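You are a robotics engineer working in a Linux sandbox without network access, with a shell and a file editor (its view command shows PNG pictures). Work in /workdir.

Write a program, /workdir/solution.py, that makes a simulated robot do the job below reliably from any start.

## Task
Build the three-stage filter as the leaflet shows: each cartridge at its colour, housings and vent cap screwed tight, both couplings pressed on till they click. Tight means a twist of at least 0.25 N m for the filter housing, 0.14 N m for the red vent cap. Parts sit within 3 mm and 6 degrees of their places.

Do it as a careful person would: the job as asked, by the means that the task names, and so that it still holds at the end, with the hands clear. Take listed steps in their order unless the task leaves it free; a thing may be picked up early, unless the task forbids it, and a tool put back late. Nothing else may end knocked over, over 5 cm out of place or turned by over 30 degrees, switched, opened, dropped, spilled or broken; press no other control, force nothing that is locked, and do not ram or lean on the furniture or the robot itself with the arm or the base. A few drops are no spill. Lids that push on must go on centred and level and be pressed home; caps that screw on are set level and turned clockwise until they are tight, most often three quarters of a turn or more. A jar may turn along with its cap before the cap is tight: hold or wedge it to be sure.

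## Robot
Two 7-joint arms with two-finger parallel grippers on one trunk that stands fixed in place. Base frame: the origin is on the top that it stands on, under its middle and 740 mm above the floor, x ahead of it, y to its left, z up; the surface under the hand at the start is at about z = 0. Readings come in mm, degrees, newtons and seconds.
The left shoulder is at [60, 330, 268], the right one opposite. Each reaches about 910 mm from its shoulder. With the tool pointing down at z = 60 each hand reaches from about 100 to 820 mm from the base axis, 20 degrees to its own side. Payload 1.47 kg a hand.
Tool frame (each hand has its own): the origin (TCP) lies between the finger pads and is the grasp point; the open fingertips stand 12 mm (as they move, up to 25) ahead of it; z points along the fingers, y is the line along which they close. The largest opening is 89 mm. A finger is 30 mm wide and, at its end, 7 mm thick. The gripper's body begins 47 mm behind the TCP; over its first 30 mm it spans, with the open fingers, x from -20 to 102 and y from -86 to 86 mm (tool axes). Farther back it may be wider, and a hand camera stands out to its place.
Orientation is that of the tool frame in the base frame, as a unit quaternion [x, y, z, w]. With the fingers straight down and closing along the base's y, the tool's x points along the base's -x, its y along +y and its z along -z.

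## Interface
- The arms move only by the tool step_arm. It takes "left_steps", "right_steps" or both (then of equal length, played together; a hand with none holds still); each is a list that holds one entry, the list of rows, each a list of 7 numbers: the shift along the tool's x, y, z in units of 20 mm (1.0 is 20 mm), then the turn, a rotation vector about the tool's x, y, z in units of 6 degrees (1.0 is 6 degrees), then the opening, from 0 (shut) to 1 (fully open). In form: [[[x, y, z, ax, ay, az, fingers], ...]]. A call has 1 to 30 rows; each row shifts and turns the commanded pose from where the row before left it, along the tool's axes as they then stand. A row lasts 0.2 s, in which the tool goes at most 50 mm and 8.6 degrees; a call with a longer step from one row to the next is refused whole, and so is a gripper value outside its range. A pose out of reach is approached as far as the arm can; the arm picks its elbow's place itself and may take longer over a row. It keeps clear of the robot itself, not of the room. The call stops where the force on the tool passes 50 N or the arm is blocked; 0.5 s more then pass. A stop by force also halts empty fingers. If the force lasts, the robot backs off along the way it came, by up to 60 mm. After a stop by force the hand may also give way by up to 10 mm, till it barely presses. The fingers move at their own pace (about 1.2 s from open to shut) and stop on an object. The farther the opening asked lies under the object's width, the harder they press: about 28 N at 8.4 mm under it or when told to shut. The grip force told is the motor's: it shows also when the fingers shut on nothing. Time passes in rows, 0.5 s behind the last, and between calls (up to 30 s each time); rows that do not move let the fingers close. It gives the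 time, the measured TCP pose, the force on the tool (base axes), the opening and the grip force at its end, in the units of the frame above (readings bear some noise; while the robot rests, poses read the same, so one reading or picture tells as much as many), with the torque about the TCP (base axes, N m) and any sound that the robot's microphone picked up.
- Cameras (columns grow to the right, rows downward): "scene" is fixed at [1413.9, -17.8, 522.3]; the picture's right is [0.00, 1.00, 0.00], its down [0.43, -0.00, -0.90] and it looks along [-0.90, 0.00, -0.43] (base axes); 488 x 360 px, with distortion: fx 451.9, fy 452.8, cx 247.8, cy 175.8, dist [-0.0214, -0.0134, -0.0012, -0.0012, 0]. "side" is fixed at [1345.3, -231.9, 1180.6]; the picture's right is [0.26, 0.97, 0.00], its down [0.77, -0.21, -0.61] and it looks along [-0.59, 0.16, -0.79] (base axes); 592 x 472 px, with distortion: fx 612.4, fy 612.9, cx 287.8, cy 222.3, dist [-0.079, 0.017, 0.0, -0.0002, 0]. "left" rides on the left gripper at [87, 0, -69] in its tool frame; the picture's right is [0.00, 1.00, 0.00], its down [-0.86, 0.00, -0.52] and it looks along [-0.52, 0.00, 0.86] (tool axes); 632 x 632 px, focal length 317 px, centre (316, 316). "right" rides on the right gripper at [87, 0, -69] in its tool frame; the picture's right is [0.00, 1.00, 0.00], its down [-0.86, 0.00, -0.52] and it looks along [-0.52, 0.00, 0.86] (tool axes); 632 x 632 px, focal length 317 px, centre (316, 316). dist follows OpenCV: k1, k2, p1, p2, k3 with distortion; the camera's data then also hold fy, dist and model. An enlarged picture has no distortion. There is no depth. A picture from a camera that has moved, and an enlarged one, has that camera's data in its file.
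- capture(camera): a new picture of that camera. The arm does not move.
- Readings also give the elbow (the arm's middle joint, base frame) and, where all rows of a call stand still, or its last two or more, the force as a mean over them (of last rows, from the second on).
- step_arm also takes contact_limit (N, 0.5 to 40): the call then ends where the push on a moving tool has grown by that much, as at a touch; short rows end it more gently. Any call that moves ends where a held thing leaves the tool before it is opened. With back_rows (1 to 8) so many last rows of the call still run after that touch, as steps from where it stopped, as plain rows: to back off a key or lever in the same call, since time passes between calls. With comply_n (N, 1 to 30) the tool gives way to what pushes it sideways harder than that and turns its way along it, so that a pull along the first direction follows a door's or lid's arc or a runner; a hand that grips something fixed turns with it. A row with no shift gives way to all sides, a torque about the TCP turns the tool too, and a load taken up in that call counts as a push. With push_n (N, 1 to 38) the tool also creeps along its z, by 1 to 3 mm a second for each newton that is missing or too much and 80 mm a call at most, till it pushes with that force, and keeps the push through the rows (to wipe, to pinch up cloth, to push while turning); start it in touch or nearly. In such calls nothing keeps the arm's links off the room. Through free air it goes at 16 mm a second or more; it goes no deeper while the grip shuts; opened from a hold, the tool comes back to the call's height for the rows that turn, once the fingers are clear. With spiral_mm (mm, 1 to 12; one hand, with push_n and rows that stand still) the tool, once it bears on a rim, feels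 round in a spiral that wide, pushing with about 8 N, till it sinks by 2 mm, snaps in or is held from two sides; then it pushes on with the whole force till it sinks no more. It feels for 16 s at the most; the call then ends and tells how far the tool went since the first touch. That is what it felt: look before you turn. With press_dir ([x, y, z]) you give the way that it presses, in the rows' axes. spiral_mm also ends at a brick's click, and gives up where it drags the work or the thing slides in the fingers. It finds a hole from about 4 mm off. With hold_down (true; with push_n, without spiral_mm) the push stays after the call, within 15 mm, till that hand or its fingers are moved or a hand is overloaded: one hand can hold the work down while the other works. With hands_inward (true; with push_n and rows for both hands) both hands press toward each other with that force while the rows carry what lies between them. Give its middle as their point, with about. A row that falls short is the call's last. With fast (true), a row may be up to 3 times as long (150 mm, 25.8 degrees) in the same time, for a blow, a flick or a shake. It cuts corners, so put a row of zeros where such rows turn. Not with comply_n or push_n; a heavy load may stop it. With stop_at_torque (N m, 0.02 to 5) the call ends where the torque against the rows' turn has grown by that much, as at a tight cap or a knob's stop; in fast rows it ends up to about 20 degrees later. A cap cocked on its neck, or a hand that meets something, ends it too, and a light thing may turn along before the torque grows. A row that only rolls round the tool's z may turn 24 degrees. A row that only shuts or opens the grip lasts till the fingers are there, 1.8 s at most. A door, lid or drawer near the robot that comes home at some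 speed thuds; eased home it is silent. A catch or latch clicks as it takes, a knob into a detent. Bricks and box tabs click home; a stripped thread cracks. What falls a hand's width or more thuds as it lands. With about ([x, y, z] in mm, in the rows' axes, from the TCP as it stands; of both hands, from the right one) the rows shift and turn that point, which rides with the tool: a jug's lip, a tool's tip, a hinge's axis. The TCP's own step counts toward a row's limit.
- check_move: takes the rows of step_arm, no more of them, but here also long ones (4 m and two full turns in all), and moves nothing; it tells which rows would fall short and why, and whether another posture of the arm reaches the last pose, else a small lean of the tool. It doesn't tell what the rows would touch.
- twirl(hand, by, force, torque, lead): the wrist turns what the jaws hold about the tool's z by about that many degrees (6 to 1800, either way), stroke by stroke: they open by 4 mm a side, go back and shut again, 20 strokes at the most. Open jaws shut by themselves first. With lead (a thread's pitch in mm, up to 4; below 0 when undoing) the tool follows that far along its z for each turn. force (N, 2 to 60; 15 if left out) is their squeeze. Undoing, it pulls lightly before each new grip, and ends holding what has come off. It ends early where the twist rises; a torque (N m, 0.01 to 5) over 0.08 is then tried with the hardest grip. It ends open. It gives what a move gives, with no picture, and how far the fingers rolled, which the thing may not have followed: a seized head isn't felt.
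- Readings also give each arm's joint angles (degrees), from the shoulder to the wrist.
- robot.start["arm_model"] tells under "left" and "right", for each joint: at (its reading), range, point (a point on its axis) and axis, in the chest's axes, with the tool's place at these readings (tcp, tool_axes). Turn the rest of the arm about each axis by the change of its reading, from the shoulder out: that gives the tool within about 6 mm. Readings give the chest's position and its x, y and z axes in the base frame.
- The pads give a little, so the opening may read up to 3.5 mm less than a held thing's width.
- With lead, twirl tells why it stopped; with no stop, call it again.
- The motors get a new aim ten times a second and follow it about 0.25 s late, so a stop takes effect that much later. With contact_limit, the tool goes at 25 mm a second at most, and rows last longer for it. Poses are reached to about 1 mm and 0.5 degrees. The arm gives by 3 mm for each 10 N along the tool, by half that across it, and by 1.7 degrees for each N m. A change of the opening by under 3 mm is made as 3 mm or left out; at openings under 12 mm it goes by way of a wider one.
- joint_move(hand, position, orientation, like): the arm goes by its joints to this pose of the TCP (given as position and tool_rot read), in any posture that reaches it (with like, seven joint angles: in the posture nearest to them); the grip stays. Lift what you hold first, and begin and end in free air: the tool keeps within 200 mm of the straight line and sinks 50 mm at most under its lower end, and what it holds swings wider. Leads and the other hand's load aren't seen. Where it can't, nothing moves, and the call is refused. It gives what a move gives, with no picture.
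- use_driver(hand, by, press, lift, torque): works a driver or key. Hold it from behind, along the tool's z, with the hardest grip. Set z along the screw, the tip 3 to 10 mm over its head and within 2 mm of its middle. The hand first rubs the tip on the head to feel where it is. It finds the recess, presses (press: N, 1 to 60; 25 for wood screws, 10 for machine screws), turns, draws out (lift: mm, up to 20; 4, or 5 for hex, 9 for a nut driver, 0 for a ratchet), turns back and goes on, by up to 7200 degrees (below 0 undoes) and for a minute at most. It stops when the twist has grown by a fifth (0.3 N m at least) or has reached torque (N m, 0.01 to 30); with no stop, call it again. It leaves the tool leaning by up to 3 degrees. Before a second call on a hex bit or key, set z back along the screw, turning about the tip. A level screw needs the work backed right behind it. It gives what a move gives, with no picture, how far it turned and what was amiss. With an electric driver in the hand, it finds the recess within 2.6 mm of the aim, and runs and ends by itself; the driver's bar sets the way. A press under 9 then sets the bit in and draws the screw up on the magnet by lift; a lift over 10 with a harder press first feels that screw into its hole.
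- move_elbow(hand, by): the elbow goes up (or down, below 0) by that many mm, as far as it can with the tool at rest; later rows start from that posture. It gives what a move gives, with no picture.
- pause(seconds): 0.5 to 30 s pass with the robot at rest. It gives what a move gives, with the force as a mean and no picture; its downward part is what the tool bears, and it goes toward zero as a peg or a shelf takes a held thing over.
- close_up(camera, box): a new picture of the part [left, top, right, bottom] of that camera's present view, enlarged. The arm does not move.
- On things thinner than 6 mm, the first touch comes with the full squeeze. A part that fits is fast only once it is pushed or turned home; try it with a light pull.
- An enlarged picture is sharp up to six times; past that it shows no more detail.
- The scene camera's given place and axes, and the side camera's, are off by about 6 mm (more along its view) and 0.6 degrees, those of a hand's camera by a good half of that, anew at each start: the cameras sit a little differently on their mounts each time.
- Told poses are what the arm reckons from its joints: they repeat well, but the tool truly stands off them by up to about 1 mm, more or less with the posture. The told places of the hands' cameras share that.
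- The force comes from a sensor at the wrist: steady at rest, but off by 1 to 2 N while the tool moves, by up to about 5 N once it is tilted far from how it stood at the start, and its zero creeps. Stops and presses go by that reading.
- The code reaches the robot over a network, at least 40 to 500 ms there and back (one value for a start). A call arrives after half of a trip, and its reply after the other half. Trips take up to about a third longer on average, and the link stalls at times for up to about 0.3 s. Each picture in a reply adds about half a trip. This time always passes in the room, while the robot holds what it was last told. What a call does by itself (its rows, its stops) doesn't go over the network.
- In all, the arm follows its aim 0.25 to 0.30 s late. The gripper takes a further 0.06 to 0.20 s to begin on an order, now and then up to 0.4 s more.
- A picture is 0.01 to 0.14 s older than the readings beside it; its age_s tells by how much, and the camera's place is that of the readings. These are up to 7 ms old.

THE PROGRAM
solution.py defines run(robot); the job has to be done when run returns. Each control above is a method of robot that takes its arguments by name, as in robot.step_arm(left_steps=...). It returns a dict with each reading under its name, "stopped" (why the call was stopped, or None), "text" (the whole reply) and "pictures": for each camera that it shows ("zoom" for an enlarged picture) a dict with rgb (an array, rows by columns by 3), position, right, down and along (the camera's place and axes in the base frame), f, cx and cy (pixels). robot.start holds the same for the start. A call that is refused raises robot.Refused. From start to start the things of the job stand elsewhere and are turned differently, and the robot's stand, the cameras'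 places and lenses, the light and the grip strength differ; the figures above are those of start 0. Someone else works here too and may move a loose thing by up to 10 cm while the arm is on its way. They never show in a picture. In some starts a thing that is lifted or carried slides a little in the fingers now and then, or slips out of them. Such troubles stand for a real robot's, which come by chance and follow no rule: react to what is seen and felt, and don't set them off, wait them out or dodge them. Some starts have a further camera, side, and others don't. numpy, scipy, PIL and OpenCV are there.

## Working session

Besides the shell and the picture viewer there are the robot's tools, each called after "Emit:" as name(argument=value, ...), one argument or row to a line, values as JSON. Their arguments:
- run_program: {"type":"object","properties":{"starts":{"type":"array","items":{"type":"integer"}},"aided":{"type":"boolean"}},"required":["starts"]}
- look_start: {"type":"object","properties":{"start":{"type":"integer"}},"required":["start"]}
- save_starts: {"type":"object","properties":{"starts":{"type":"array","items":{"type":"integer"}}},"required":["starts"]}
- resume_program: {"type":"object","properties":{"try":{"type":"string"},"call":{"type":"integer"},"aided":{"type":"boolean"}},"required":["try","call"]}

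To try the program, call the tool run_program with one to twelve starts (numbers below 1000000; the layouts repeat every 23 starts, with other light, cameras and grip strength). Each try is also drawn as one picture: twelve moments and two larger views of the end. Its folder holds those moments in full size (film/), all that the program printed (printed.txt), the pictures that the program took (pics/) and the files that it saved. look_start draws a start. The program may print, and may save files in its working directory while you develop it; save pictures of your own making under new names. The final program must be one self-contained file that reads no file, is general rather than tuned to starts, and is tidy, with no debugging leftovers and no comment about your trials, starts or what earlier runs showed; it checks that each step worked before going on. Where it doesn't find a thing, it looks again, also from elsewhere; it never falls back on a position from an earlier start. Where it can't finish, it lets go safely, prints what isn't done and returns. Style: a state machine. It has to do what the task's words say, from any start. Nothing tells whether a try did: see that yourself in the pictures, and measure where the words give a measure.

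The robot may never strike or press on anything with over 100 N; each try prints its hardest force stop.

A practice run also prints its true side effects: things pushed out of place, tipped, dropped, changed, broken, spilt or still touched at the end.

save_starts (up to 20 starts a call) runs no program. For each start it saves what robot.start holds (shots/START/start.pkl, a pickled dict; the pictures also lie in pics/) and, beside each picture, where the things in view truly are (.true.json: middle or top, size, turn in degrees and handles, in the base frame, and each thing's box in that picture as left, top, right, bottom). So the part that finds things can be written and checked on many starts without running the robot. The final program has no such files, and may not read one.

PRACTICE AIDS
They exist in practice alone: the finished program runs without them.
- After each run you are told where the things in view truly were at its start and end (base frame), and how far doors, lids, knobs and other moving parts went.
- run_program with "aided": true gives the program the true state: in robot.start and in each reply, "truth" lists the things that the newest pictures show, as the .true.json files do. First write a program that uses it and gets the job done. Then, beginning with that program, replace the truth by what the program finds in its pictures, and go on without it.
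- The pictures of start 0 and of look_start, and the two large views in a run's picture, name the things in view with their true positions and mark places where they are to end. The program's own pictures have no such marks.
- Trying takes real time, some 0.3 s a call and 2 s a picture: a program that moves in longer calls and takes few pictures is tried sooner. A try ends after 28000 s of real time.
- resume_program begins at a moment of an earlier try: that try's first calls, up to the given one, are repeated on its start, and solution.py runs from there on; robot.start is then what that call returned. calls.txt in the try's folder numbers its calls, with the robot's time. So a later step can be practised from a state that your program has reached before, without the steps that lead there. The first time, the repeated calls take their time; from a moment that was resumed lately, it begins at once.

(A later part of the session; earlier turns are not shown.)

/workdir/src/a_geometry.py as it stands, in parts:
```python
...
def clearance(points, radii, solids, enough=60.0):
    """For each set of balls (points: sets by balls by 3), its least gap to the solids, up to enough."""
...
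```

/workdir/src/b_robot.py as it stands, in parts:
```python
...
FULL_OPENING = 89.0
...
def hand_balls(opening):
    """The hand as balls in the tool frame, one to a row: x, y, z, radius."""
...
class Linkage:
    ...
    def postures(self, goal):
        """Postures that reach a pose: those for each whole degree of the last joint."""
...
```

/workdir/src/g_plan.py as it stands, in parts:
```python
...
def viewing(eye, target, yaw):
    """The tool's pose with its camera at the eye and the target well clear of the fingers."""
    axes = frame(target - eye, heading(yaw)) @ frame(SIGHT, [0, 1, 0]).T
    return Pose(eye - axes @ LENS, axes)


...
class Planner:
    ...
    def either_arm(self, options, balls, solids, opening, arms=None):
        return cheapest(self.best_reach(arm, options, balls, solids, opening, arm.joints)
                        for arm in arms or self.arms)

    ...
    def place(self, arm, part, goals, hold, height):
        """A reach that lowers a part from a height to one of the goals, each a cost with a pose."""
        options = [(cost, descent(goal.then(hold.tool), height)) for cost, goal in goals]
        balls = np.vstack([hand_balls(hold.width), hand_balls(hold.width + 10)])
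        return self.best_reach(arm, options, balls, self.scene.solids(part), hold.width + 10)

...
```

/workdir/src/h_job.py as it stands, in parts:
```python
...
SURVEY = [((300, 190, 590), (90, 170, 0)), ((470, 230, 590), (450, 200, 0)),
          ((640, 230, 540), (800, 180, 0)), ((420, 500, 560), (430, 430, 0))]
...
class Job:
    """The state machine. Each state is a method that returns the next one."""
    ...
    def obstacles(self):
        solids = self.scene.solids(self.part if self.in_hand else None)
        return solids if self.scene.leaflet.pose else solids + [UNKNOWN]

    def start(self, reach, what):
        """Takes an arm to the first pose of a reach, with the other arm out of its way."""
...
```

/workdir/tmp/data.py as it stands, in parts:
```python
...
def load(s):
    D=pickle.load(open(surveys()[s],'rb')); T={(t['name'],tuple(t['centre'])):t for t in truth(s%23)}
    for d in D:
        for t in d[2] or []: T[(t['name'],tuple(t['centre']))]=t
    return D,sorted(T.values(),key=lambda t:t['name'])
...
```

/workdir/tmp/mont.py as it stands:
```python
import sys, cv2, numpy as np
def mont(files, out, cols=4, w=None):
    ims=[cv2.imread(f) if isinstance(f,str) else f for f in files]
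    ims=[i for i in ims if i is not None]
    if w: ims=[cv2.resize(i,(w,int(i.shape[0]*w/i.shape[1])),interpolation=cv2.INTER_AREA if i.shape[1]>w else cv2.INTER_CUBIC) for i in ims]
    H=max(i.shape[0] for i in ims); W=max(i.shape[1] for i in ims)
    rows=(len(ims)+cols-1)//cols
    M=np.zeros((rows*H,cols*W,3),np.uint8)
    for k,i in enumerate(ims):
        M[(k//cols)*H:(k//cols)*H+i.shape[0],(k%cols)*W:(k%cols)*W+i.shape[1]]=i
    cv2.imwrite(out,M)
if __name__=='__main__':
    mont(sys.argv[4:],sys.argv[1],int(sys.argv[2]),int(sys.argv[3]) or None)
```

```bash
cd /workdir && cat src/h_job.py tmp/z_debug.py tmp/build.sh
```

```text
# ---------------------------------------------------------------- the job

SURVEY = [((300, 190, 590), (90, 170, 0)), ((470, 230, 590), (450, 200, 0)),
          ((640, 230, 540), (800, 180, 0)), ((420, 500, 560), (430, 430, 0))]
UNKNOWN = box(WORLD, [-300, -900, 0], [1200, 900, 290])
FEELERS = [np.zeros(3)] + [r * heading(a) for r, step in ((1.2, 60), (2.4, 45)) for a in range(0, 360, step)]
MOST_SETBACKS = 8


class Job:
    """The state machine. Each state is a method that returns the next one."""

    def __init__(self, robot):
        readings = dict(robot.start)
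        self.arms = [Arm(robot, side, readings) for side in ("left", "right")]
        self.scene = Scene()
        self.planner = Planner(self.scene, self.arms)
        self.views, self.is_calibrated, self.setbacks = [], False, 0
        self.arm = self.part = self.seat = self.transfer = self.in_hand = None

    def run(self):
        state = self.raise_arms
        while state:
            try:
                state = state()
            except Setback as setback:
                print(f"{state.__name__}: {setback}")
                self.setbacks += 1
                state = self.recover

    # ---- shared moves

    def obstacles(self):
        solids = self.scene.solids(self.part if self.in_hand else None)
        return solids if self.scene.leaflet.pose else solids + [UNKNOWN]

    def start(self, reach, what):
        """Takes an arm to the first pose of a reach, with the other arm out of its way."""
        if not reach:
            raise Setback(f"no arm can {what}")
        self.arm = arm = reach.arm
        other = self.planner.other(arm)
        last = arm.linkage.follow(reach.posture, reach.poses[-1])[0]
        parking = self.planner.parking(other, np.vstack([np.linspace(arm.joints, reach.posture, 6), last]))
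        if parking is not None:
            other.travel(parking, self.obstacles() + arm.linkage.solids(arm.joints))
        arm.travel(reach.posture, self.obstacles() + other.linkage.solids(other.joints))
        if not self.in_hand and abs(arm.opening - reach.opening) > 2:
            arm.jaws(reach.opening)
        return arm

    def come_down(self, pose, gap=8.0):
        """Lowers the hand to a pose, feeling for what shouldn't be there."""
        arm = self.arm
        arm.go(Pose(pose.at + UP * (arm.aim.at[2] - pose.at[2]), pose.axes), 10.0)
        arm.go(pose.shifted(UP * gap), 5.0, contact_limit=6)
        arm.settle(pose.shifted(UP * gap))
        arm.go(pose, 2.0, contact_limit=6)

    def take(self, low, high):
        """Shuts the fingers on the part and lifts it."""
        arm, part = self.arm, self.part
        arm.jaws(0)
        if not low < arm.opening < high:
            raise Setback(f"the fingers didn't get the {part.kind.name}")
        self.in_hand, part.seat, part.is_inspected = arm.pose.inverse().then(part.pose), None, False
        balls = part.kind.balls()
        arm.load = np.c_[self.in_hand.place(balls[:, :3]), balls[:, 3]]
        arm.rise(HOVER, 8.0)

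    def measure_in_hand(self, errors):
        """Corrects the held part's pose in the hand; the errors are along and about the tool's axes."""
        arm, part = self.arm, self.part
        view = arm.look(arm.pose.place(self.in_hand.at), part.kind.height + 2 * part.kind.radius + 40)
        part.put(arm.pose.then(self.in_hand))
        to_base = np.kron(np.eye(2), arm.pose.axes.T)
        if not self.scene.measure(part, [view], np.diag(errors) @ to_base, (8, 4, 2, 1.2)):
            raise Setback(f"the {part.kind.name} isn't in the hand as it was taken")
        self.in_hand = arm.pose.inverse().then(part.pose)

    def carrying_to(self, goal):
        """The tool's pose, near its present one, that puts the held part's axis on a goal's."""
        now = self.arm.pose.then(self.in_hand)
        swing = turn_onto(now.axes[:, 2], goal.axes[:, 2])
        return self.arm.pose.turned(swing, now.at).shifted(goal.at - now.at)

    def let_go(self, opening, height):
        arm = self.arm
        self.part.put(arm.pose.then(self.in_hand))
        arm.jaws(opening)
        self.in_hand, arm.load = None, np.zeros((0, 4))
        arm.rise(height)

    # ---- states that get to know the scene

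    def raise_arms(self):
        for arm in self.arms:
            arm.rise(max(330 - arm.pose.at[2], 0))
            out = level(arm.pose.at - arm.linkage.shoulder)
            arm.go(Pose(level(arm.linkage.shoulder) + unit(out) * min(length(out), 450) + UP * 420, arm.pose.axes))
        return self.survey

    def survey(self):
        self.views = []
        for arm in self.arms:
            mirror = np.array([1, np.sign(arm.linkage.shoulder[1]), 1])
            for eye, target in SURVEY:
                options = [(0.0, [viewing(eye * mirror, target * mirror, -90)])]
                reach = self.planner.either_arm(options, hand_balls(FULL_OPENING), self.obstacles(), FULL_OPENING, [arm])
                if reach:
                    self.views.append(self.start(reach, "survey the table").look())
        scene = self.scene
        if not self.is_calibrated:
            scene.find(scene.manifold, self.views)
            if not scene.manifold.pose:
                raise Setback("the manifold isn't to be seen")
            self.fit_manifold([10, 6, 4])
        for thing in scene.things[1:]:
            if not thing.seat:
                thing.put(None)
                thing.is_inspected = False
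        scene.find_missing(self.views)
        if not scene.leaflet.pose:
            raise Setback("the leaflet isn't to be seen")
        return self.look_further if self.is_calibrated else self.calibrate

    def fit_manifold(self, reaches):
        """Corrects the manifold's pose and the cameras' mounts, so that all views agree."""
        manifold = self.scene.manifold
        self.scene.screen(self.views, manifold)
        manifold.put(adjust(MANIFOLD.figures, manifold.pose, self.views, freedom(shift=10, spin=2), reaches,
                            [arm.mount for arm in self.arms]))

    def calibrate(self):
        scene = self.scene
        for arm, spot in itertools.product(self.arms, NIPPLES.values()):
            target, eyes = scene.manifold.pose.place([*spot, 45]), []
            for _ in range(2):
                reach = self.planner.viewpoint(target, 200, scene.manifold, eyes, [arm])
                if reach:
                    self.views.append(self.start(reach, "look at the manifold").look(target, 160))
                    eyes.append(self.views[-1].told.at)
        self.fit_manifold([8, 5, 3, 2, 1.2])
        self.is_calibrated = True
        for thing in scene.things[1:]:
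            if thing.pose and not scene.measure(thing, self.views, freedom(shift=6, spin=3), (8, 4)):
                thing.put(None)
        scene.find_missing(self.views)
        return self.look_further

    def look_further(self):
        """Looks over the table from other places as long as a thing is missing."""
        known = np.array([thing.pose.at for thing in self.scene.things if thing.pose])
        low, high = known.min(0), known.max(0)
        for target in grid(np.linspace(low[0], high[0], 4), np.linspace(low[1], high[1], 3), [20.0]):
            if not self.scene.missing():
                break
            reach = self.planner.viewpoint(target, 380)
            if reach:
                self.views.append(self.start(reach, "look further").look())
                self.scene.find_missing(self.views[-2:])
        if self.scene.missing():
            raise Setback("not found: " + ", ".join(thing.kind.name for thing in self.scene.missing()))
        return self.choose

    def inspect(self):
        """Finds out from close by how the part rests."""
        part, scene, views = self.part, self.scene, []
        target = part.pose.at
        for _ in range(2):
            reach = self.planner.viewpoint(target, 240, part, [view.told.at for view in views])
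            views.append(self.start(reach, f"look at the {part.kind.name}").look(target, 300))
        scene.find(part, views, box(Pose(level(target), np.eye(3)), [-130, -130, 0], [130, 130, 0]))
        if not part.pose or not scene.measure(part, views, freedom(shift=3, spin=5)):
            raise Setback(f"the {part.kind.name} is gone")
        part.is_inspected = True
        return self.choose

    # ---- states that build

    def open_seats(self):
        """The seats of the first step that isn't done."""
        done = [part.seat for part in self.scene.parts if part.is_home]
        steps = ([seat for seat in step if seat not in done] for step in ASSEMBLY)
        return next(filter(None, steps), [])

    def choose(self):
        seats = self.open_seats()
        if not seats:
            return self.finish
        for self.part in self.scene.parts:
            if self.part.seat and not self.part.is_home:
                return self.fasten
        pairs = [(part, seat) for seat in seats for part in self.scene.parts if part.kind is seat.kind and not part.seat]
        if seats[0].kind is RING:
            self.seat = seats[0]
            return self.tip_ring
        for self.part, _ in pairs:
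            if not self.part.is_inspected:
                return self.inspect
        plan = self.planner.next_transfer(pairs)
        if not plan:
            raise Setback(f"there is no way to fetch the {seats[0].kind.name}")
        self.part, self.seat, self.transfer = plan
        return self.fetch

    def fetch(self):
        part, hold, pick = self.part, self.transfer.hold, self.transfer.pick
        arm = self.start(pick, f"take the {part.kind.name}")
        planned = Pose(part.pose.at, pick.poses[-1].axes @ hold.tool.axes.T)
        part.put(planned)
        view = arm.look(planned.at, part.kind.height + 100)
        if not self.scene.measure(part, [view], freedom(shift=3, spin=5)):
            part.is_inspected = False
            return self.choose
        self.come_down(part.pose.then(planned.inverse().then(pick.poses[-1])))
        self.take(hold.width - 5, hold.width + 3)
        return self.set_aside if self.transfer.stop else self.set_on_seat

    def hold_now(self):
        return self.transfer.hold._replace(tool=self.in_hand.inverse())

    def set_aside(self):
        part, stop = self.part, self.transfer.stop
        reach = self.planner.place(self.arm, part, spins(stop), self.hold_now(), HOVER)
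        arm = self.start(reach, f"put the {part.kind.name} down")
        self.measure_in_hand([2, 0.7, 3, 0.5, 4, 0.5])
        tool = self.carrying_to(stop)
        arm.go(tool.shifted(UP * 5), 8.0, contact_limit=5)
        arm.glide(tool.shifted(-1.5 * UP), 0.5, contact_limit=1.5)
        self.let_go(reach.opening + 4, HOVER)
        part.put(stop)
        return self.choose

    def set_on_seat(self):
        part, seat = self.part, self.seat
        reach = self.planner.mounting(self.arm, part, seat, self.hold_now())
        arm = self.start(reach, f"mount the {part.kind.name}")
        self.measure_in_hand([2, 0.7, 3, 0.5, 4, 0.5])
        resting = self.carrying_to(self.scene.seat_pose(seat, seat.rests))
        height = seat.meets - seat.rests
        arm.go(resting.shifted(UP * (height + 20)), 8.0)
        for feeler in FEELERS:
            arm.settle(resting.shifted(feeler + UP * (height + 3)))
            arm.glide(resting.shifted(feeler - 1.5 * UP), 1.2, contact_limit=3)
            height = arm.pose.at[2] - resting.at[2]
            if height < 2:
                break
            arm.rise(3)
        else:
            raise Setback(f"the {part.kind.name} doesn't go onto its seat")
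        self.let_go(reach.opening, seat.meets - seat.rests + 40)
        part.seat = seat
        return self.fasten

    def tip_ring(self):
        rings = [part for part in self.scene.parts if part.kind is RING and not part.seat]
        reaches = [self.planner.tip(ring) for ring in rings]
        reach = cheapest(reaches)
        arm = self.start(reach, "tip a ring up")
        self.part = ring = next(ring for ring, its in zip(rings, reaches) if its is reach)
        planned = ring.pose.at
        if not self.scene.measure(ring, [arm.look(planned, 140)], freedom(shift=3)):
            raise Setback("the ring is gone")
        pinch, rolled, shifted = (pose.shifted(ring.pose.at - planned) for pose in reach.poses[-3:])
        self.come_down(pinch, 12.0)
        arm.jaws(52)
        arm.go(rolled, 2.5)
        arm.go(shifted, 2.0)
        arm.jaws(64)
        arm.rise(HOVER, 8.0)
        toward = unit(level(shifted.at - rolled.at))
        ring.put(Pose(ring.pose.at + 7 * toward + UP, turn(np.cross(UP, toward), RING_LEAN)))
        return self.fetch_ring

    def fetch_ring(self):
        ring = self.part
        reach = self.planner.pick_ring(ring, PEG_TOP)
        arm = self.start(reach, "take the ring")
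        view = arm.look(ring.pose.at, 140)
        if not self.scene.measure(ring, [view], freedom(shift=3, lift=0.7, lean=6), (7, 4, 2, 1.2)):
            raise Setback("the ring is gone")
        if angle(ring.pose.axes[:, 2], UP) < 9:
            raise Setback("the ring doesn't lean on its peg")
        planned = reach.poses[-1]
        toward = planned.axes[:, 1] * np.sign(planned.axes[:, 1] @ ring.pose.axes[:, 2])
        tool = Pose(level(ring.pose.at) - RING_WALL * toward + UP * planned.at[2], planned.axes)
        self.come_down(tool.shifted(3 * UP), 14.0)
        arm.glide(tool.shifted(-UP), 0.25, contact_limit=0.8)
        self.take(4, 16)
        return self.set_ring

    def set_ring(self):
        ring, seat, arm = self.part, self.seat, self.arm
        errors = [2, 1.5, 2, 6, 6, 0.1]
        self.measure_in_hand(errors)
        reach = self.planner.mounting_ring(arm, ring, seat, Hold(self.in_hand.inverse(), 12, 0))
        self.start(reach, "mount the ring")
        self.measure_in_hand(errors)
        tool = self.carrying_to(self.scene.seat_pose(seat, BOSS_TOP + 2.5))
        arm.go(tool.shifted(UP * 35), 8.0)
        arm.settle(tool.shifted(UP * 30))
        arm.go(tool.shifted(UP * 5), 4.0, contact_limit=3)
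        arm.settle(tool.shifted(UP * 4))
        arm.glide(tool.shifted(-3.5 * UP), 0.5, contact_limit=1)
        self.let_go(reach.opening, HOVER)
        ring.seat = seat
        ring.put(self.scene.seat_pose(seat, seat.rests))
        return self.fasten

    def fasten(self):
        kind = self.part.kind
        if kind is RING:
            return self.press_ring
        if kind in (CAP, HOUSING):
            return self.screw_tight
        return self.press_coupling if kind in COUPLINGS.values() else self.check

    def press_ring(self):
        ring, seat = self.part, self.part.seat
        arm = self.arm
        self.scene.measure(ring, [arm.look(ring.pose.at, 140)], freedom(shift=1.5, lift=5, lean=10), (8, 5, 3, 1.5))
        yaws = bearing(ring.pose.axes[:, 2]) + np.array([0, 180, 30, 210, -30, 150])
        reach = self.planner.over_seat(ring, seat.ends + 2.5, 50, 50, yaws=yaws)
        arm = self.start(reach, "press the ring down")
        arm.jaws(47.5)
        tool = reach.poses[-1]
        self.come_down(tool.shifted(UP * 17), 20.0)
        arm.glide(tool.shifted(-0.5 * UP), 1.0, contact_limit=12)
        arm.rise(HOVER)
        return self.check

    def screw_tight(self):
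        part, seat = self.part, self.part.seat
        width = 2 * part.kind.radius
        depth, squeeze, torque, lead = (13, 15, 0.2, 1) if part.kind is CAP else (22, 20, 0.4, 3)
        tips = seat.rests + part.kind.height / 2 - depth
        reach = self.planner.over_seat(part, tips, width, width + 14, [-25, -50, -75, -25, 25, 50, 75])
        arm = self.start(reach, f"screw the {part.kind.name} on")
        self.come_down(reach.poses[-8])
        for _ in range(6):
            reply = arm.call("twirl", hand=arm.side, by=360, force=squeeze, torque=torque, lead=lead)
            if reply["stopped"]:
                break
        arm.aim = arm.pose
        arm.jaws(width + 14)
        arm.rise(HOVER)
        if "rose to the torque" not in (reply["stopped"] or ""):
            raise Setback(f"the {part.kind.name} didn't get tight")
        return self.check

    def press_coupling(self):
        part, seat = self.part, self.part.seat
        bottom = seat.rests - part.kind.height / 2
        reach = self.planner.over_seat(part, bottom - 5, 25, 38, [30, 60, 90])
        arm = self.start(reach, f"press the {part.kind.name} on")
        first, second = (pose.shifted(UP * 12) for pose in (reach.poses[-4], reach.poses[-1]))
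        self.come_down(first)
        arm.has_clicked = False
        arm.jaws(0)
        self.push(first, 8)
        arm.jaws(38)
        sunk = first.at[2] - arm.pose.at[2]
        arm.settle(second.shifted(-sunk * UP))
        arm.jaws(0)
        self.push(second, 35)
        arm.jaws(38)
        arm.rise(HOVER)
        return self.check

    def push(self, pose, force):
        """Pushes straight down from a pose until there is a click, that force, or the end of the way."""
        arm = self.arm
        zero = arm.force[2]
        for _ in range(24):
            if arm.has_clicked or arm.force[2] - zero > force or pose.at[2] - arm.pose.at[2] > 13:
                break
            drift = level(pose.at - arm.pose.at)
            arm.go(arm.aim.shifted(0.7 * drift - 1.5 * UP))
        arm.aim = arm.pose

    def check(self):
        part, seat = self.part, self.part.seat
        home = self.scene.seat_pose(seat, seat.ends)
        part.put(home)
        reach = self.planner.viewpoint(home.at, 200, part)
        view = self.start(reach, f"look at the {part.kind.name}").look(home.at, part.kind.height + 100)
        if not self.scene.measure(part, [view], freedom(shift=0.5, lift=8, lean=3), (10, 5, 2.5, 1.2)):
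            part.seat = None
            raise Setback(f"the {part.kind.name} isn't on its seat")
        if length(part.pose.at - home.at) > 2.5 or angle(part.pose.axes[:, 2], UP) > 5.5:
            raise Setback(f"the {part.kind.name} isn't home")
        part.is_home, self.setbacks = True, 0
        return self.choose

    # ---- states that end the job or go on after a setback

    def recover(self):
        return None

    def finish(self):
        return None


def run(robot):
    Job(robot).run()

# ======== debug
import time,pickle,re
np.set_printoptions(precision=1,suppress=True,linewidth=200)
LOG=open('log.txt','w'); DBG={'truth':None,'n':0,'calls':0,'job':None}
def log(*a): print(*a,file=LOG,flush=True)
class Spy:
    def __init__(s,r): s.r=r; s.start=r.start; s.Refused=r.Refused
    def __getattr__(s,n):
        def f(**k):
            r=getattr(s.r,n)(**k); DBG['calls']+=1
            if r.get('truth'): DBG['truth']=r['truth']
            h=k.get('hand') or ('left' if 'left_steps' in k else 'right' if 'right_steps' in k else None)
            if n in('step_arm','twirl') or r['stopped']:
                heard=re.findall(r'heard[^\n]*',r['text'])
                log(f"    #{DBG['calls']} {n} {h}",np.array(r[h+'_position']),'F',np.array(r[h+'_contact_force']),'o',r[h+'_opening'],r['stopped'] or '',*heard,*( [re.findall(r'(?:fingers rolled|strokes)[^\n]*',r['text']),'j7',r[h+'_joint angles'][6]] if n=='twirl' else []),'OUT' if 'out of reach' in r['text'] else '')
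            return r
        return f
_view=View.__init__
def _init(s,p,m,sc):
    _view(s,p,m,sc); s.rgb=p['rgb']; s.picture=p; s.truth=DBG['truth']
View.__init__=_init
def true_of(t,pose):
    T=[x for x in DBG['truth'] or [] if all(w in x['name'] for w in t.kind.name.split())]
    if not T: return ''
    x=min(T,key=lambda x:length(pose.at-x['centre'])); return f"err {pose.at-x['centre']} ttilt {x['tilt']}"
def draw(v,figs,pose,name):
    im=np.ascontiguousarray(v.rgb[...,::-1])
    for f in figs:
        _,px,n,sc,ex,seen=trace(f,pose.at[None],pose.axes[None],v,16)
        for p in px[0][seen[0]]: cv2.circle(im,tuple((p*16).astype(int)),20,(0,255,255),-1,cv2.LINE_AA,4)
    cv2.putText(im,name,(5,20),0,.6,(0,255,255),2); cv2.imwrite(f'd_{name}.jpg',im)
_measure=Scene.measure
def _m(s,t,views,errors,*a):
    p0=t.pose; ok=_measure(s,t,views,errors,*a); p=t.pose
    if len(views)<3:
        DBG['n']+=1; name=f"{DBG['n']:03d}_{DBG['state']}"
        log(f"  {name} {t.kind.name} ok={ok} sc={score(t.kind,p,views):.2f} at {p.at} tilt {angle(p.axes[:,2],UP):.1f} moved {p.at-p0.at} {angle(p.axes[:,2],p0.axes[:,2]):.1f}",true_of(t,p))
        draw(views[-1],t.kind.figures,p,name)
        if DBG['truth']: pickle.dump((t.kind.name,tuple(p0),tuple(p),[(v.picture,v.mount.copy(),v.depths,v.truth) for v in views],errors),open(f'm_{name}.pkl','wb'))
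    return ok
Scene.measure=_m
def _wrap(n):
    f=getattr(Job,n)
    def g(s):
        DBG['state']=n; t0=time.process_time()
        log(f"{n} call {DBG['calls']} t={s.arms[0].readings['t']:.0f}",s.part.kind.name if s.part and n!='choose' else '')
        if n=='choose':
            pickle.dump(dict(things=[(tuple(t.pose) if t.pose else None,[x for st in ASSEMBLY for x in st].index(t.seat) if t.seat else None,t.is_home,t.is_inspected) for t in s.scene.things],mounts=[a.mount for a in s.arms]),open(f"state_{DBG['calls']}.pkl",'wb'))
        try: r=f(s)
        except Setback as e: log('SETBACK',e); raise
        if n in('calibrate','survey'):
            log('  manifold',s.scene.manifold.pose.at,round(bearing(s.scene.manifold.pose.axes[:,0]),2),[np.round(a.mount,2).tolist() for a in s.arms],'missing',[t.kind.name for t in s.scene.missing()])
            if n=='calibrate': pickle.dump([(v.picture,[a.mount is v.mount for a in s.arms].index(True),v.depths) for v in s.views],open('calib.pkl','wb'))
        if n=='choose' and r==s.fetch: log('  plan',s.part.kind.name,s.transfer.pick.arm.side,'slant',round(angle(s.transfer.hold.tool.axes[:,2],-UP)),'stop',s.transfer.stop and s.transfer.stop.at,f'{time.process_time()-t0:.0f}s')
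        return r
    g.__name__=n; setattr(Job,n,g)
for n in 'raise_arms survey calibrate look_further inspect choose fetch set_aside set_on_seat tip_ring fetch_ring set_ring press_ring screw_tight press_coupling check recover finish'.split(): _wrap(n)
def run(robot):
    j=Job(Spy(robot)); DBG['job']=j
    if RESUME:
        S=pickle.loads(bytes.fromhex(RESUME)); seats=[x for st in ASSEMBLY for x in st]
        for t,(p,k,h,i) in zip(j.scene.things,S['things']): t.put(p and Pose(*p)); t.seat=None if k is None else seats[k]; t.is_home=h; t.is_inspected=i
        for a,m in zip(j.arms,S['mounts']): a.mount[:]=m; a.asked=a.opening
        j.is_calibrated=True; j.raise_arms=j.choose; j.arm=j.arms[0]
    j.run(); log('END',DBG['calls'])
RESUME=None
#!/bin/bash
# usage: build.sh [extra files] ; concatenates src and extras into solution.py
cd /workdir; cat src/*.py "$@" > solution.py; python3 -m py_compile solution.py && rm -rf __pycache__
```

```bash
cd /workdir && cat tmp/t7.py tmp/t8.py tmp/dev.py tmp/truth.py tmp/data.py; ls tmp runs shots
```

```text
from dev import *
import pickle
def fake(side):
    L=Linkage(side); q=np.array([0,-25,0,65,0,90,0.]); p=L.tool(q)
    return Arm(None,side,{side+'_position':p.at,side+'_tool_rot':Rotation.from_matrix(p.axes).as_quat(),side+'_joint angles':q,side+'_opening':89})
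def scene(l):
    S=Scene()
    for t,p in zip(S.things,pickle.load(open(f'scene{l}.pkl','rb'))):
        if p is None: p=(np.array([212,93,23.5]),np.eye(3))
        p=Pose(*p)
        if t.kind is CAP: p=Pose(level(p.at)+UP*10,np.eye(3))
        t.put(p)
    return S
if __name__=='__main__':
  for l in map(int,sys.argv[1:]):
    S=scene(l); P=Planner(S,[fake('left'),fake('right')]); t0=time.time(); line=f'{l}:'
    for seat in ASSEMBLY:
        c=[p for p in S.parts if p.kind is seat.kind and not p.seat]
        if seat.kind is not RING:
            r=None
            for p in c:
                r=P.transfer(p,seat)
                if r: break
            if not r: line+=f' {seat.kind.name[:3]} FAIL'; p=c[0]
            else:
                hold,pick,st=r; sl=angle(hold.axes[:,2],-UP)
                line+=f" {seat.kind.name[:3]} {pick.arm.side[0]}{sl:.0f}/{pick.cost:.1f}"+('' if st is None else 'S'+('l' if is_lying(st) else 'u'))
        else: p=c[0]
        p.seat=seat; p.put(P.seat_pose(seat,seat.ends))
        k=seat.kind
        if k is CAP: f=P.over_seat(seat,p,54,25,36,[-20,-40,-60,-30,0,30,60])
        elif k is HOUSING: f=P.over_seat(seat,p,132,57,70,[-20,-40,-60,-30,0,30,60])
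        elif k is RING: f=P.over_seat(seat,p,39,50,50,[],[0,90,180,270])
        elif 'coup' in k.name: f=P.over_seat(seat,p,46,25,36,[30,60,90])
        else: f=True
        if not f: line+=' NOFASTEN'
    print(line,round(time.time()-t0),flush=True)
from t7 import *
for l,idx in((2,14),(3,None),(11,None),(19,14),(6,14)):
    S=scene(l); P=Planner(S,[fake('left'),fake('right')])
    print('L',l,S.manifold.pose.at)
    for t in S.parts:
        if t.kind is HOUSING or 'coup' in t.kind.name: print('  ',t.kind.name,t.pose.at,t.pose.axes[:,2],[(int(length(level(t.pose.at-a.linkage.shoulder))),int(bearing(t.pose.at-a.linkage.shoulder)-bearing(t.pose.axes[:,2])+180)%360-180) for a in P.arms])
    for seat in ASSEMBLY[:-1 if idx else 7]:
        p=[p for p in S.parts if p.kind is seat.kind and not p.seat][0]; p.seat=seat; p.put(P.seat_pose(seat,seat.ends))
    if idx:
        p=S.things[idx]; seat=ASSEMBLY[-1]
        for c,a,h in P.holds(p.kind):
            m=P.mounting(a,p,seat,h); k=P.pick(a,p,p.pose,h)
            if m or k: print('   ',a.side,round(angle(h.axes[:,2],-UP)),h.axes[1,1],'mount',m and round(m.cost,1),'pick',k and round(k.cost,1))
        print(P.free_spots(p))
import sys,glob; sys.path.insert(0,'/workdir/tmp')
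import numpy as np,time
np.set_printoptions(precision=1,suppress=True,linewidth=170)
exec(compile(''.join(open(f).read() for f in sorted(glob.glob('/workdir/src/*.py'))),'SRC','exec'))
import data
from mont import mont
def tool_of(p):
    A=np.array([p['right'],p['down'],p['along']]).T; C=np.array([[0,1,0],[-.8555,0,-.5177],[-.5177,0,.8555]]).T; R=A@C.T
    return Pose(np.array(p['position'])-R@LENS,R)
def views_of(D):
    M={'left':np.zeros(6),'right':np.zeros(6)}; V=[]
    for d in D:
        v=View(d[1],M[d[0]],hand_solids(tool_of(d[1]),89)+MAST); v.rgb=d[1]['rgb']; V.append(v)
    return V,M
def overlay(v,items,k=1,im=None):
    im=cv2.resize(np.ascontiguousarray(v.rgb[...,::-1]),None,fx=k,fy=k,interpolation=cv2.INTER_CUBIC) if im is None else im
    for figs,pose in items:
        for f in figs:
            _,px,n,sc,ex,seen=trace(f,pose.at[None],pose.axes[None],v,16)
            for p in px[0][seen[0]]: cv2.circle(im,tuple((((p+.5)*k-.5)*16).astype(int)),16,(0,255,255),-1,cv2.LINE_AA,4)
    return im
import json,glob
def truth(s):
    T={}
    for f in sorted(glob.glob(f'/workdir/shots/{s}/pics/*.true.json')):
        for t in json.load(open(f))['things']:
            T[(t['name'],tuple(t['centre']))]=t
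    return list(T.values())
if __name__=='__main__':
    for s in range(25):
        print('==',s, '; '.join(f"{t['name'].replace('cartridge','c').replace('hose coupling','cp').replace('filter ','')} {[int(v) for v in t['centre']]} y{int(t['yaw'])}{' T' if t['tilt'] else ''}" for t in sorted(truth(s),key=lambda t:t['name']) if 'ring' not in t['name']))
    S=set()
    for s in range(40):
        for t in truth(s): S.add((t['name'],tuple(t['size']),t['tilt'],tuple(t['foot_top_z'])))
    for x in sorted(S): print(x)
import pickle,glob,numpy as np,sys,re
sys.path.insert(0,'/workdir/tmp')
from truth import truth
def surveys():
    out={}
    for f in sorted(glob.glob('/workdir/runs/*/survey.pkl')): out[int(re.search(r'start(\d+)',f).group(1))]=f
    return out
def load(s):
    D=pickle.load(open(surveys()[s],'rb')); T={(t['name'],tuple(t['centre'])):t for t in truth(s%23)}
    for d in D:
        for t in d[2] or []: T[(t['name'],tuple(t['centre']))]=t
    return D,sorted(T.values(),key=lambda t:t['name'])
def proj(j,P):
    Y=(np.array(P,float)-np.array(j['position']))@np.array([j['right'],j['down'],j['along']]).T
    return Y[...,:2]/Y[...,2:]*j['f']+[j['cx']-.5,j['cy']-.5]
runs:
003_start0
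004_start0
005_start0
006_start0
007_start0
008_start0
009_start0
010_start0
011_start0
012_start0
013_start0
014_start0
015_start0
016_start0
017_start0
018_start0
019_start0
020_start0
021_start0
022_start0
023_start0
024_start0
025_start0
026_start0
027_start15
027_start2
027_start8
028_start5
029_start23
029_start24
029_start26
029_start27
029_start28
029_start29
029_start30
029_start32
029_start33
029_start34
029_start35
029_start36
030_start14
030_start16
030_start17
030_start18
030_start19
030_start20
030_start21
030_start22
031_start23

shots:
0
1
10
11
12
13
14
15
16
17
18
19
2
20
21
22
23
24
25
26
27
28
29
3
30
31
32
33
34
35
36
37
38
39
4
5
6
7
8
9

tmp:
ML.pkl
MP.pkl
a.txt
b.txt
ba.py
ba0.json
ba2.py
build.sh
c1.png
cols.py
data.py
dev.py
hx.py
kin.py
kin_test.py
lib0.py
m1.png
m2.png
mk.sh
mont.py
o.png
plans.png
plans.py
ringx.py
scene0.pkl
scene1.pkl
scene10.pkl
scene11.pkl
scene12.pkl
scene13.pkl
scene14.pkl
scene15.pkl
scene16.pkl
scene17.pkl
scene18.pkl
scene19.pkl
scene2.pkl
scene20.pkl
scene21.pkl
scene22.pkl
scene3.pkl
scene4.pkl
scene5.pkl
scene6.pkl
scene7.pkl
scene8.pkl
scene9.pkl
show.sh
t1.py
t2.py
t3.py
t4.py
t5.py
t6.py
t7.py
t8.py
t_mast.py
t_survey.py
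tri.py
truth.py
wire.py
z_debug.py
```

```bash
cd /workdir/tmp && cat ../runs/031_start23/log.txt; cat > t9.py <<'E'
from dev import *
import pickle
class FR: 
    Refused=Exception
def fakejob(s):
    st=pickle.load(open(f'/workdir/shots/{s}/start.pkl','rb'))
    r=FR(); r.start=st
    return Job(r)
if __name__=='__main__':
    j=fakejob(23)
    for arm in j.arms:
        mirror = np.array([1, np.sign(arm.linkage.shoulder[1]), 1])
        for eye, target in SURVEY:
            p=viewing(eye * mirror, target * mirror, -90)
            b=hand_balls(89)
            sol=j.obstacles()
            print(arm.side,p.at,p.axes[:,2],p.axes[:,0],len(arm.linkage.postures(p)),[round(float(clearance(p.place(b[:,:3])[None],b[:,3],[s])[0])) for s in sol])
E
OMP_NUM_THREADS=1 timeout 100 python3 t9.py
```

```text
raise_arms call 0 t=0 
    #1 step_arm left [403.2 226.9 330.2] F [-0.1 -0.1 -0.1] o 88.9  
    #2 step_arm left [403.3 226.6 419.8] F [-0.2  0.   0.3] o 88.9  
    #3 step_arm right [ 549.2 -330.1  329.9] F [-0.5  0.  -0.2] o 88.9  
    #4 step_arm right [ 509.3 -330.   420.5] F [-0.1 -0.4  0.1] o 88.9  
survey call 4 t=6 
left [207.8 187.2 528.2] [-0.1 -0.  -1. ] [ 1.   0.  -0.1] 313 [60, 60, 60, 60, 60, 60, 60, 60, 60]
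left [400.8 225.5 503.2] [ 0.2 -0.  -1. ] [1.  0.  0.2] 237 [60, 60, 60, 60, 60, 60, 60, 60, 60]
left [601.8 222.1 436. ] [ 0.5 -0.1 -0.8] [0.9 0.  0.5] 294 [60, 60, 60, 60, 60, 60, 60, 60, 60]
left [355.4 488.9 470.4] [ 0.3 -0.1 -1. ] [1.  0.  0.3] 260 [60, 60, 60, 60, 60, 60, 60, 60, 60]
right [ 207.8 -187.2  528.2] [-0.1  0.  -1. ] [ 1.  -0.  -0.1] 313 [60, 60, 60, 60, 60, 60, 60, 60, 60]
right [ 400.8 -225.5  503.2] [ 0.2  0.  -1. ] [ 1.  -0.   0.2] 237 [60, 60, 60, 60, 60, 60, 60, 60, 60]
right [ 601.8 -222.1  436. ] [ 0.5  0.1 -0.8] [ 0.9 -0.   0.5] 294 [60, 60, 60, 60, 60, 60, 60, 60, 60]
right [ 355.4 -488.9  470.4] [ 0.3  0.1 -1. ] [ 1.  -0.   0.3] 260 [60, 60, 60, 60, 60, 60, 60, 60, 60]
```

```bash
cd /workdir && sed -i 's/^UNKNOWN = box(WORLD, \[-300, -900, 0\]/UNKNOWN = box(WORLD, [230, -900, 0]/' src/h_job.py && cd tmp && cat > t10.py <<'E'
from t9 import *
j=fakejob(23)
for arm in j.arms:
    mirror = np.array([1, np.sign(arm.linkage.shoulder[1]), 1])
    for eye, target in SURVEY:
        options = [(0.0, [viewing(eye * mirror, target * mirror, -90)])]
        reach = j.planner.either_arm(options, hand_balls(FULL_OPENING), j.obstacles(), FULL_OPENING, [arm])
        print(reach and (reach.cost,reach.posture))
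E
OMP_NUM_THREADS=1 timeout 100 python3 t10.py; cat t_survey.py
```

```text
(np.float64(0.7826166444130631), array([ 37.8, -33.9,   0.1,  94.3,   5. , 122.1,  41. ]))
(np.float64(0.6028890064312609), array([ 17.4, -25.9,   0.3,  99.4,  -1.1,  93.1,  18. ]))
(np.float64(0.5714696597644167), array([  9.9,  -8.5,   1.6, 104.7,  -1.2,  51.9,  12. ]))
(np.float64(0.8010344215199752), array([-10.1, -32.2, -18. , 108.3,   3.8,  91.2, -25. ]))
(np.float64(0.9934066606299771), array([ 55.6, -34.6,  -7.7,  94.4,   0.3, 121.6,  50. ]))
(np.float64(0.9649774586498363), array([ 17.4, -25.9,   0.3,  99.4,  -1.1,  93.1,  18. ]))
(np.float64(0.973771679421959), array([ 17. ,  -8.5,  -4.8, 104.7,  -2.7,  51.9,  13. ]))
(np.float64(1.218101820611059), array([ -1.3, -34. , -22.8, 108.4,  -0.1,  91. , -21. ]))
import time,pickle
LENS=np.array([87.,0,-69]); SIGHT=np.array([-np.sin(np.radians(13)),0,np.cos(np.radians(13))])
def viewing(eye,target,roll):
    eye=np.array(eye,float); axes=frame(np.array(target)-eye,heading(roll-90))@frame(SIGHT,[0,1,0]).T
    return Pose(eye-axes@LENS,axes)
VIEWS=[((300,190,590),(90,170,0)),((470,230,590),(450,200,0)),((640,230,540),(800,180,0))]
def run(robot):
    rd=dict(robot.start); arms=[Arm(robot,s,rd) for s in('left','right')]
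    tall=box(WORLD,[-300,-900,0],[1200,900,290])
    out=[]
    for a in arms:
        p=a.pose; d=level(p.at-a.linkage.shoulder)
        if p.at[2]<330: a.go(p.shifted(UP*(330-p.at[2])))
        a.go(Pose(level(a.linkage.shoulder)+unit(d)*min(length(d),450)+UP*420,p.axes))
    for a,o in(arms,arms[::-1]):
        k=np.array([1,1 if a.side=='left' else -1,1])
        for eye,t in VIEWS+[((420,500,560),(430,430,0))]:
            sol=[TABLE,tall]+MAST+o.linkage.solids(o.joints)
            r=a.posture_for([viewing(eye*k,t*k,0)],hand_balls(89),sol,near=a.joints)
            if r is None: print('no',eye); continue
            t0=rd['t']; a.travel(r[0],sol); a.call('pause',seconds=.5)
            c=robot.capture(camera=a.side); out.append((a.side,c['pictures'][a.side],c.get('truth'),{k:v for k,v in rd.items() if k not in('pictures','truth')}))
    pickle.dump(out,open('survey.pkl','wb'))
```

```bash
cd /workdir && tmp/build.sh tmp/z_debug.py
```

```text
(no output)
```

Emit:
run_program(
  starts=[23],
  aided=true,
)

```text
start 23: the program ran to its end; ended at 261 s after 180 calls; force stops 0; side effects: tri vent is still touched; picture: runs/032_start23/film.png
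truly, at the start (base frame, mm): red seal ring middle [430.0, -57.0, 21.0], turned -6.0 degrees; white sediment cartridge middle [168.0, -73.0, 42.0], turned 154.0 degrees; red seal ring middle [515.0, -66.0, 21.0], turned -6.0 degrees; black carbon cartridge middle [345.0, -19.0, 42.0], turned 165.0 degrees; red seal ring middle [599.0, -75.0, 21.0], turned -6.0 degrees; orange ceramic cartridge middle [247.0, -98.0, 42.0], turned -162.0 degrees; filter housing middle [857.0, 59.0, 29.0], turned -76.0 degrees; filter housing middle [871.0, -83.0, 29.0], turned -77.0 degrees; filter housing middle [745.0, -193.0, 29.0], turned 42.0 degrees; blue hose coupling middle [197.0, 36.0, 13.0], turned 46.0 degrees; green hose coupling middle [188.0, 241.0, 13.0], turned -109.0 degrees; red vent cap middle [600.0, -209.0, 10.0], turned -119.0 degrees; filter leaflet middle [615.0, 300.0, 133.0], turned 12.0 degrees; seal board middle [515.0, -66.0, 11.0], turned -6.0 degrees
truly, at the end (base frame, mm): red seal ring middle [430.0, -57.0, 21.0], turned -6.0 degrees; white sediment cartridge middle [168.0, -73.0, 42.0], turned 154.0 degrees; red seal ring middle [515.0, -66.0, 21.0], turned -6.0 degrees; black carbon cartridge middle [345.0, -19.0, 42.0], turned 165.0 degrees; red seal ring middle [599.0, -75.0, 21.0], turned -6.0 degrees; orange ceramic cartridge middle [247.0, -98.0, 42.0], turned -162.0 degrees; filter housing middle [857.0, 59.0, 29.0], turned -76.0 degrees; filter housing middle [871.0, -83.0, 29.0], turned -77.0 degrees; filter housing middle [745.0, -193.0, 29.0], turned 42.0 degrees; blue hose coupling middle [197.0, 36.0, 13.0], turned 46.0 degrees; green hose coupling middle [188.0, 241.0, 13.0], turned -109.0 degrees; red vent cap middle [661.0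, 60.0, 70.0], turned 137.0 degrees; seal board middle [515.0, -66.0, 11.0], turned -6.0 degrees; filter leaflet middle [615.0, 300.0, 133.0], turned 12.0 degrees
set_on_seat: the vent cap doesn't go onto its seat
```

```bash
cd /workdir; cut -c1-220 runs/032_start23/log.txt | head -90; ls runs/032_start23
```

```text
raise_arms call 0 t=0 
    #1 step_arm left [403.2 226.9 330.2] F [-0.1 -0.1 -0.1] o 88.9  
    #2 step_arm left [403.3 226.6 419.8] F [-0.2  0.   0.3] o 88.9  
    #3 step_arm right [ 549.2 -330.1  329.9] F [-0.5  0.  -0.2] o 88.9  
    #4 step_arm right [ 509.3 -330.   420.5] F [-0.1 -0.4  0.1] o 88.9  
survey call 4 t=6 
  manifold [503.6  43.    0. ] 0.14 [[3.8, -2.11, 3.79, 0.07, -0.45, 0.02], [-3.4, -0.81, 0.55, -0.05, 0.1, -0.21]] missing []
calibrate call 31 t=42 
  manifold [498.9  39.1   0. ] 0.0 [[2.26, -2.29, 4.25, -0.46, -0.22, 0.11], [-0.8, 3.85, -2.88, -0.27, 0.32, -0.04]] missing []
look_further call 66 t=109 
choose call 66 t=109 
inspect call 66 t=109 vent cap
  001_inspect vent cap ok=True sc=0.79 at [ 598.9 -210.    12.5] tilt 90.0 moved [ 0.1 -0.3  0. ] 1.9 err [-1.1 -1.   2.5] ttilt 0
choose call 77 t=129 
  plan vent cap right slant 50 stop None 2s
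fetch call 77 t=129 vent cap
    #83 step_arm right [ 600.4 -196.8  101.3] F [-0.6 -0.8 -0.1] o 40.7  
  002_fetch vent cap ok=True sc=0.71 at [ 598.4 -209.9   12.5] tilt 90.0 moved [-0.5  0.1  0. ] 1.0 err [-1.6 -0.9  2.5] ttilt 0
    #86 step_arm right [ 600.4 -196.6  101.6] F [-0.6 -0.7 -0.1] o 40.7  
    #87 step_arm right [ 600.4 -197.    37.9] F [-0.3 -0.3  0. ] o 40.7  
    #88 step_arm right [ 600.2 -196.9   38.2] F [-0.3 -0.7 -0.2] o 40.7  
    #89 step_arm right [ 599.9 -196.9   39.5] F [-0.9 -0.7 -0.5] o 40.7  
    #90 step_arm right [ 599.9 -198.    32.2] F [-0.8 -0.4  0.2] o 40.7  
    #91 step_arm right [ 600.1 -196.8   32.3] F [-0.7 -0.3  0.3] o 24.9  
    #92 step_arm right [ 599.8 -197.2  102.9] F [-0.5 -1.  -0.5] o 24.9  
set_on_seat call 92 t=160 vent cap
  003_set_on_seat vent cap ok=True sc=0.54 at [654.4  59.2 107. ] tilt 0.1 moved [-1.2  0.2  2. ] 0.3 err [-3.6 -1.8  1. ] ttilt 90
    #98 step_arm right [643.3  44.4  96.4] F [-0.1  0.6  0. ] o 24.9  
    #99 step_arm right [643.1  44.4  79.7] F [-0.1  0.2 -0.1] o 24.9  
    #100 step_arm right [643.   45.5  79.6] F [-0.4  0.7  0.3] o 24.9  
    #101 step_arm right [643.9  44.7  79.6] F [0.1 1.1 1.4] o 24.9  
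    #102 step_arm right [643.7  44.6  79.5] F [1.6 0.7 2.7] o 24.9  
    #103 step_arm right [643.5  44.5  79.5] F [0.6 0.5 1.3] o 24.9 stopped in row 3 (right hand): the force on the tool changed by as much as was asked; the commanded pose now lies on the row's line, as far along as the 
    #104 step_arm right [642.3  44.6  82.2] F [-0.1  0.5  0.2] o 24.9  
    #105 step_arm right [643.5  45.5  82. ] F [ 0.2  0.8 -0.5] o 24.9  
    #106 step_arm right [644.8  44.8  83.5] F [ 0.   0.6 -0.3] o 24.9  
    #107 step_arm right [644.3  45.   81.9] F [ 0.1  0.4 -0.1] o 24.9  
    #108 step_arm right [644.6  44.5  83.6] F [-0.2  0.8  0.2] o 24.9  
    #109 step_arm right [644.6  44.5  79.3] F [ 0.4 -0.1  0.5] o 24.9 stopped in row 6 (right hand): the force on the tool changed by as much as was asked; the commanded pose now lies on the row's line, as far along as t
    #110 step_arm right [644.5  44.4  82.4] F [ 0.1  0.4 -0.5] o 24.9  
    #111 step_arm right [644.1  45.6  82.1] F [ 0.5  0.4 -0.2] o 24.9  
    #112 step_arm right [643.2  46.2  82.4] F [0.1 0.3 0. ] o 24.9  
    #113 step_arm right [643.7  46.   82. ] F [ 0.2  0.4 -0.3] o 24.9  
    #114 step_arm right [644.1  45.5  82.6] F [-0.3  0.4 -0.3] o 24.9  
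    #115 step_arm right [643.8  45.6  79.4] F [0.3 0.4 0.7] o 24.9 stopped in row 6 (right hand): the force on the tool changed by as much as was asked; the commanded pose now lies on the row's line, as far along as the 
    #116 step_arm right [643.7  45.3  82.6] F [ 0.1  0.5 -0.2] o 24.9  
    #117 step_arm right [642.6  46.   82.2] F [ 0.2  0.3 -0.2] o 24.9  
    #118 step_arm right [642.7  46.1  79.5] F [0.2 0.7 0.9] o 24.9 stopped in row 6 (right hand): the force on the tool changed by as much as was asked; the commanded pose now lies on the row's line, as far along as the 
    #119 step_arm right [642.7  45.9  82.6] F [-0.1  0.4 -0.1] o 24.9  
    #120 step_arm right [642.2  44.8  82.5] F [-0.2  0.2 -0.4] o 24.9  
    #121 step_arm right [642.   44.9  79.4] F [0.1 0.7 0.5] o 24.9 stopped in row 6 (right hand): the force on the tool changed by as much as was asked; the commanded pose now lies on the row's line, as far along as the 
    #122 step_arm right [641.3  44.6  82.6] F [ 0.1  0.5 -0.2] o 24.9  
    #123 step_arm right [642.1  43.1  82.7] F [ 0.   0.1 -0.1] o 24.9  
    #124 step_arm right [642.8  43.3  82.4] F [ 0.   0.  -0.1] o 24.9  
    #125 step_arm right [642.7  44.1  82.3] F [0.  0.6 0.1] o 24.9  
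    #126 step_arm right [642.7  44.1  82.3] F [ 0.1  0.3 -0.5] o 24.9  
    #127 step_arm right [642.2  44.2  79.5] F [0.1 0.8 0.5] o 24.9 stopped in row 5 (right hand): the force on the tool changed by as much as was asked; the commanded pose now lies on the row's line, as far along as the 
    #128 step_arm right [642.1  44.4  82.8] F [-0.2  0.7 -0.3] o 24.4  
    #129 step_arm right [643.9  43.8  82.2] F [ 0.1  0.7 -0.3] o 24.4  
    #130 step_arm right [644.   43.8  82.5] F [ 0.   0.4 -0.2] o 24.4  
    #131 step_arm right [644.1  43.6  79.3] F [-0.4  0.8  1. ] o 24.4 stopped in row 6 (right hand): the force on the tool changed by as much as was asked; the commanded pose now lies on the row's line, as far along as t
    #132 step_arm right [644.   43.6  82.5] F [0.  0.2 0.1] o 24.4  
    #133 step_arm right [645.2  44.8  81.6] F [ 0.1  0.9 -0.1] o 24.4  
    #134 step_arm right [645.1  45.1  83.1] F [-0.2  0.4 -0.1] o 24.4  
    #135 step_arm right [646.2  44.5  81.3] F [-0.3  0.4  0. ] o 24.4  
    #136 step_arm right [644.7  45.   82.7] F [-0.1  0.2 -0.2] o 24.4  
    #137 step_arm right [645.1  45.   79.2] F [0.1 0.4 1.1] o 24.4 stopped in row 7 (right hand): the force on the tool changed by as much as was asked; the commanded pose now lies on the row's line, as far along as the 
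    #138 step_arm right [644.8  44.9  82.1] F [-0.1  0.2 -0.4] o 24.4  
    #139 step_arm right [645.2  46.9  82.2] F [ 0.3  0.4 -0.1] o 24.4  
    #140 step_arm right [644.3  45.8  81.9] F [-0.3  0.4  0.4] o 24.4  
    #141 step_arm right [645.1  46.8  81.8] F [-0.4  0.3 -0.3] o 24.4  
    #142 step_arm right [645.   46.5  82.9] F [-0.1  0.2 -0.4] o 24.4  
    #143 step_arm right [645.   46.7  79.3] F [0.  0.4 0.9] o 24.4 stopped in row 6 (right hand): the force on the tool changed by as much as was asked; the commanded pose now lies on the row's line, as far along as the 
    #144 step_arm right [644.6  46.4  82.4] F [-0.3  0.6 -0.2] o 24.4  
    #145 step_arm right [642.3  47.5  82.3] F [-0.4  0.  -0.5] o 24.4  
    #146 step_arm right [644.   47.   82.1] F [-0.1  0.1 -0.4] o 24.4  
    #147 step_arm right [642.8  47.7  82.3] F [-0.2  0.7  0.1] o 24.4  
    #148 step_arm right [643.7  46.2  82.3] F [ 0.   0.5 -0.4] o 24.4  
    #149 step_arm right [643.6  46.4  79.4] F [-0.3  0.1  0.5] o 24.4 stopped in row 6 (right hand): the force on the tool changed by as much as was asked; the commanded pose now lies on the row's line, as far along as t
    #150 step_arm right [643.2  46.5  82.7] F [-0.1  0.7 -0.2] o 24.4  
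    #151 step_arm right [641.6  47.   82.3] F [0.3 0.4 0.2] o 24.4  
    #152 step_arm right [641.   46.   82.2] F [-0.2  0.4  0. ] o 24.4  
    #153 step_arm right [640.9  47.2  82. ] F [-0.2 -0.1  0.1] o 24.4  
    #154 step_arm right [641.9  46.2  83.2] F [-0.2  0.5  0.1] o 24.4  
    #155 step_arm right [642.6  46.1  79.2] F [0.  0.5 1.2] o 24.4 stopped in row 7 (right hand): the force on the tool changed by as much as was asked; the commanded pose now lies on the row's line, as far along as the 
    #156 step_arm right [642.7  46.1  82.3] F [ 0.1  0.3 -0.2] o 24.4  
    #157 step_arm right [640.7  45.4  82.3] F [ 0.3  0.3 -0.2] o 24.4  
    #158 step_arm right [641.2  44.1  82.5] F [0.1 0.9 0. ] o 24.4  
    #159 step_arm right [640.4  44.5  82.5] F [-0.5  0.9  0. ] o 24.4  
    #160 step_arm right [639.6  45.5  81.7] F [-0.4  1.1  0.2] o 24.4  
calib.pkl
calls.txt
d_001_inspect.jpg
d_002_fetch.jpg
d_003_set_on_seat.jpg
film
film.png
log.txt
m_001_inspect.pkl
m_002_fetch.pkl
m_003_set_on_seat.pkl
pics
printed.txt
solution.py
state_66.pkl
state_77.pkl
```

```bash
cd /workdir && cat tmp/mont.py; ls runs/032_start23/pics; python3 -c "
import cv2,numpy as np,glob
ims=[cv2.resize(cv2.imread(f),(500,500)) for f in sorted(glob.glob('runs/032_start23/d_*.jpg'))]
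cv2.imwrite('tmp/o.png',np.hstack(ims))"
```

```text
import sys, cv2, numpy as np
def mont(files, out, cols=4, w=None):
    ims=[cv2.imread(f) if isinstance(f,str) else f for f in files]
    ims=[i for i in ims if i is not None]
    if w: ims=[cv2.resize(i,(w,int(i.shape[0]*w/i.shape[1])),interpolation=cv2.INTER_AREA if i.shape[1]>w else cv2.INTER_CUBIC) for i in ims]
    H=max(i.shape[0] for i in ims); W=max(i.shape[1] for i in ims)
    rows=(len(ims)+cols-1)//cols
    M=np.zeros((rows*H,cols*W,3),np.uint8)
    for k,i in enumerate(ims):
        M[(k//cols)*H:(k//cols)*H+i.shape[0],(k%cols)*W:(k%cols)*W+i.shape[1]]=i
    cv2.imwrite(out,M)
if __name__=='__main__':
    mont(sys.argv[4:],sys.argv[1],int(sys.argv[2]),int(sys.argv[3]) or None)
000_left.json
000_left.png
000_right.json
000_right.png
000_scene.json
000_scene.png
000_side.json
000_side.png
010_left.json
010_left.png
013_left.json
013_left.png
017_left.json
017_left.png
021_left.json
021_left.png
027_right.json
027_right.png
030_right.json
030_right.png
034_right.json
034_right.png
037_right.json
037_right.png
042_zoom.json
042_zoom.png
047_zoom.json
047_zoom.png
054_zoom.json
054_zoom.png
059_zoom.json
059_zoom.png
064_zoom.json
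064_zoom.png
069_zoom.json
069_zoom.png
076_zoom.json
076_zoom.png
081_zoom.json
081_zoom.png
090_zoom.json
090_zoom.png
095_zoom.json
095_zoom.png
105_zoom.json
105_zoom.png
119_zoom.json
119_zoom.png
```

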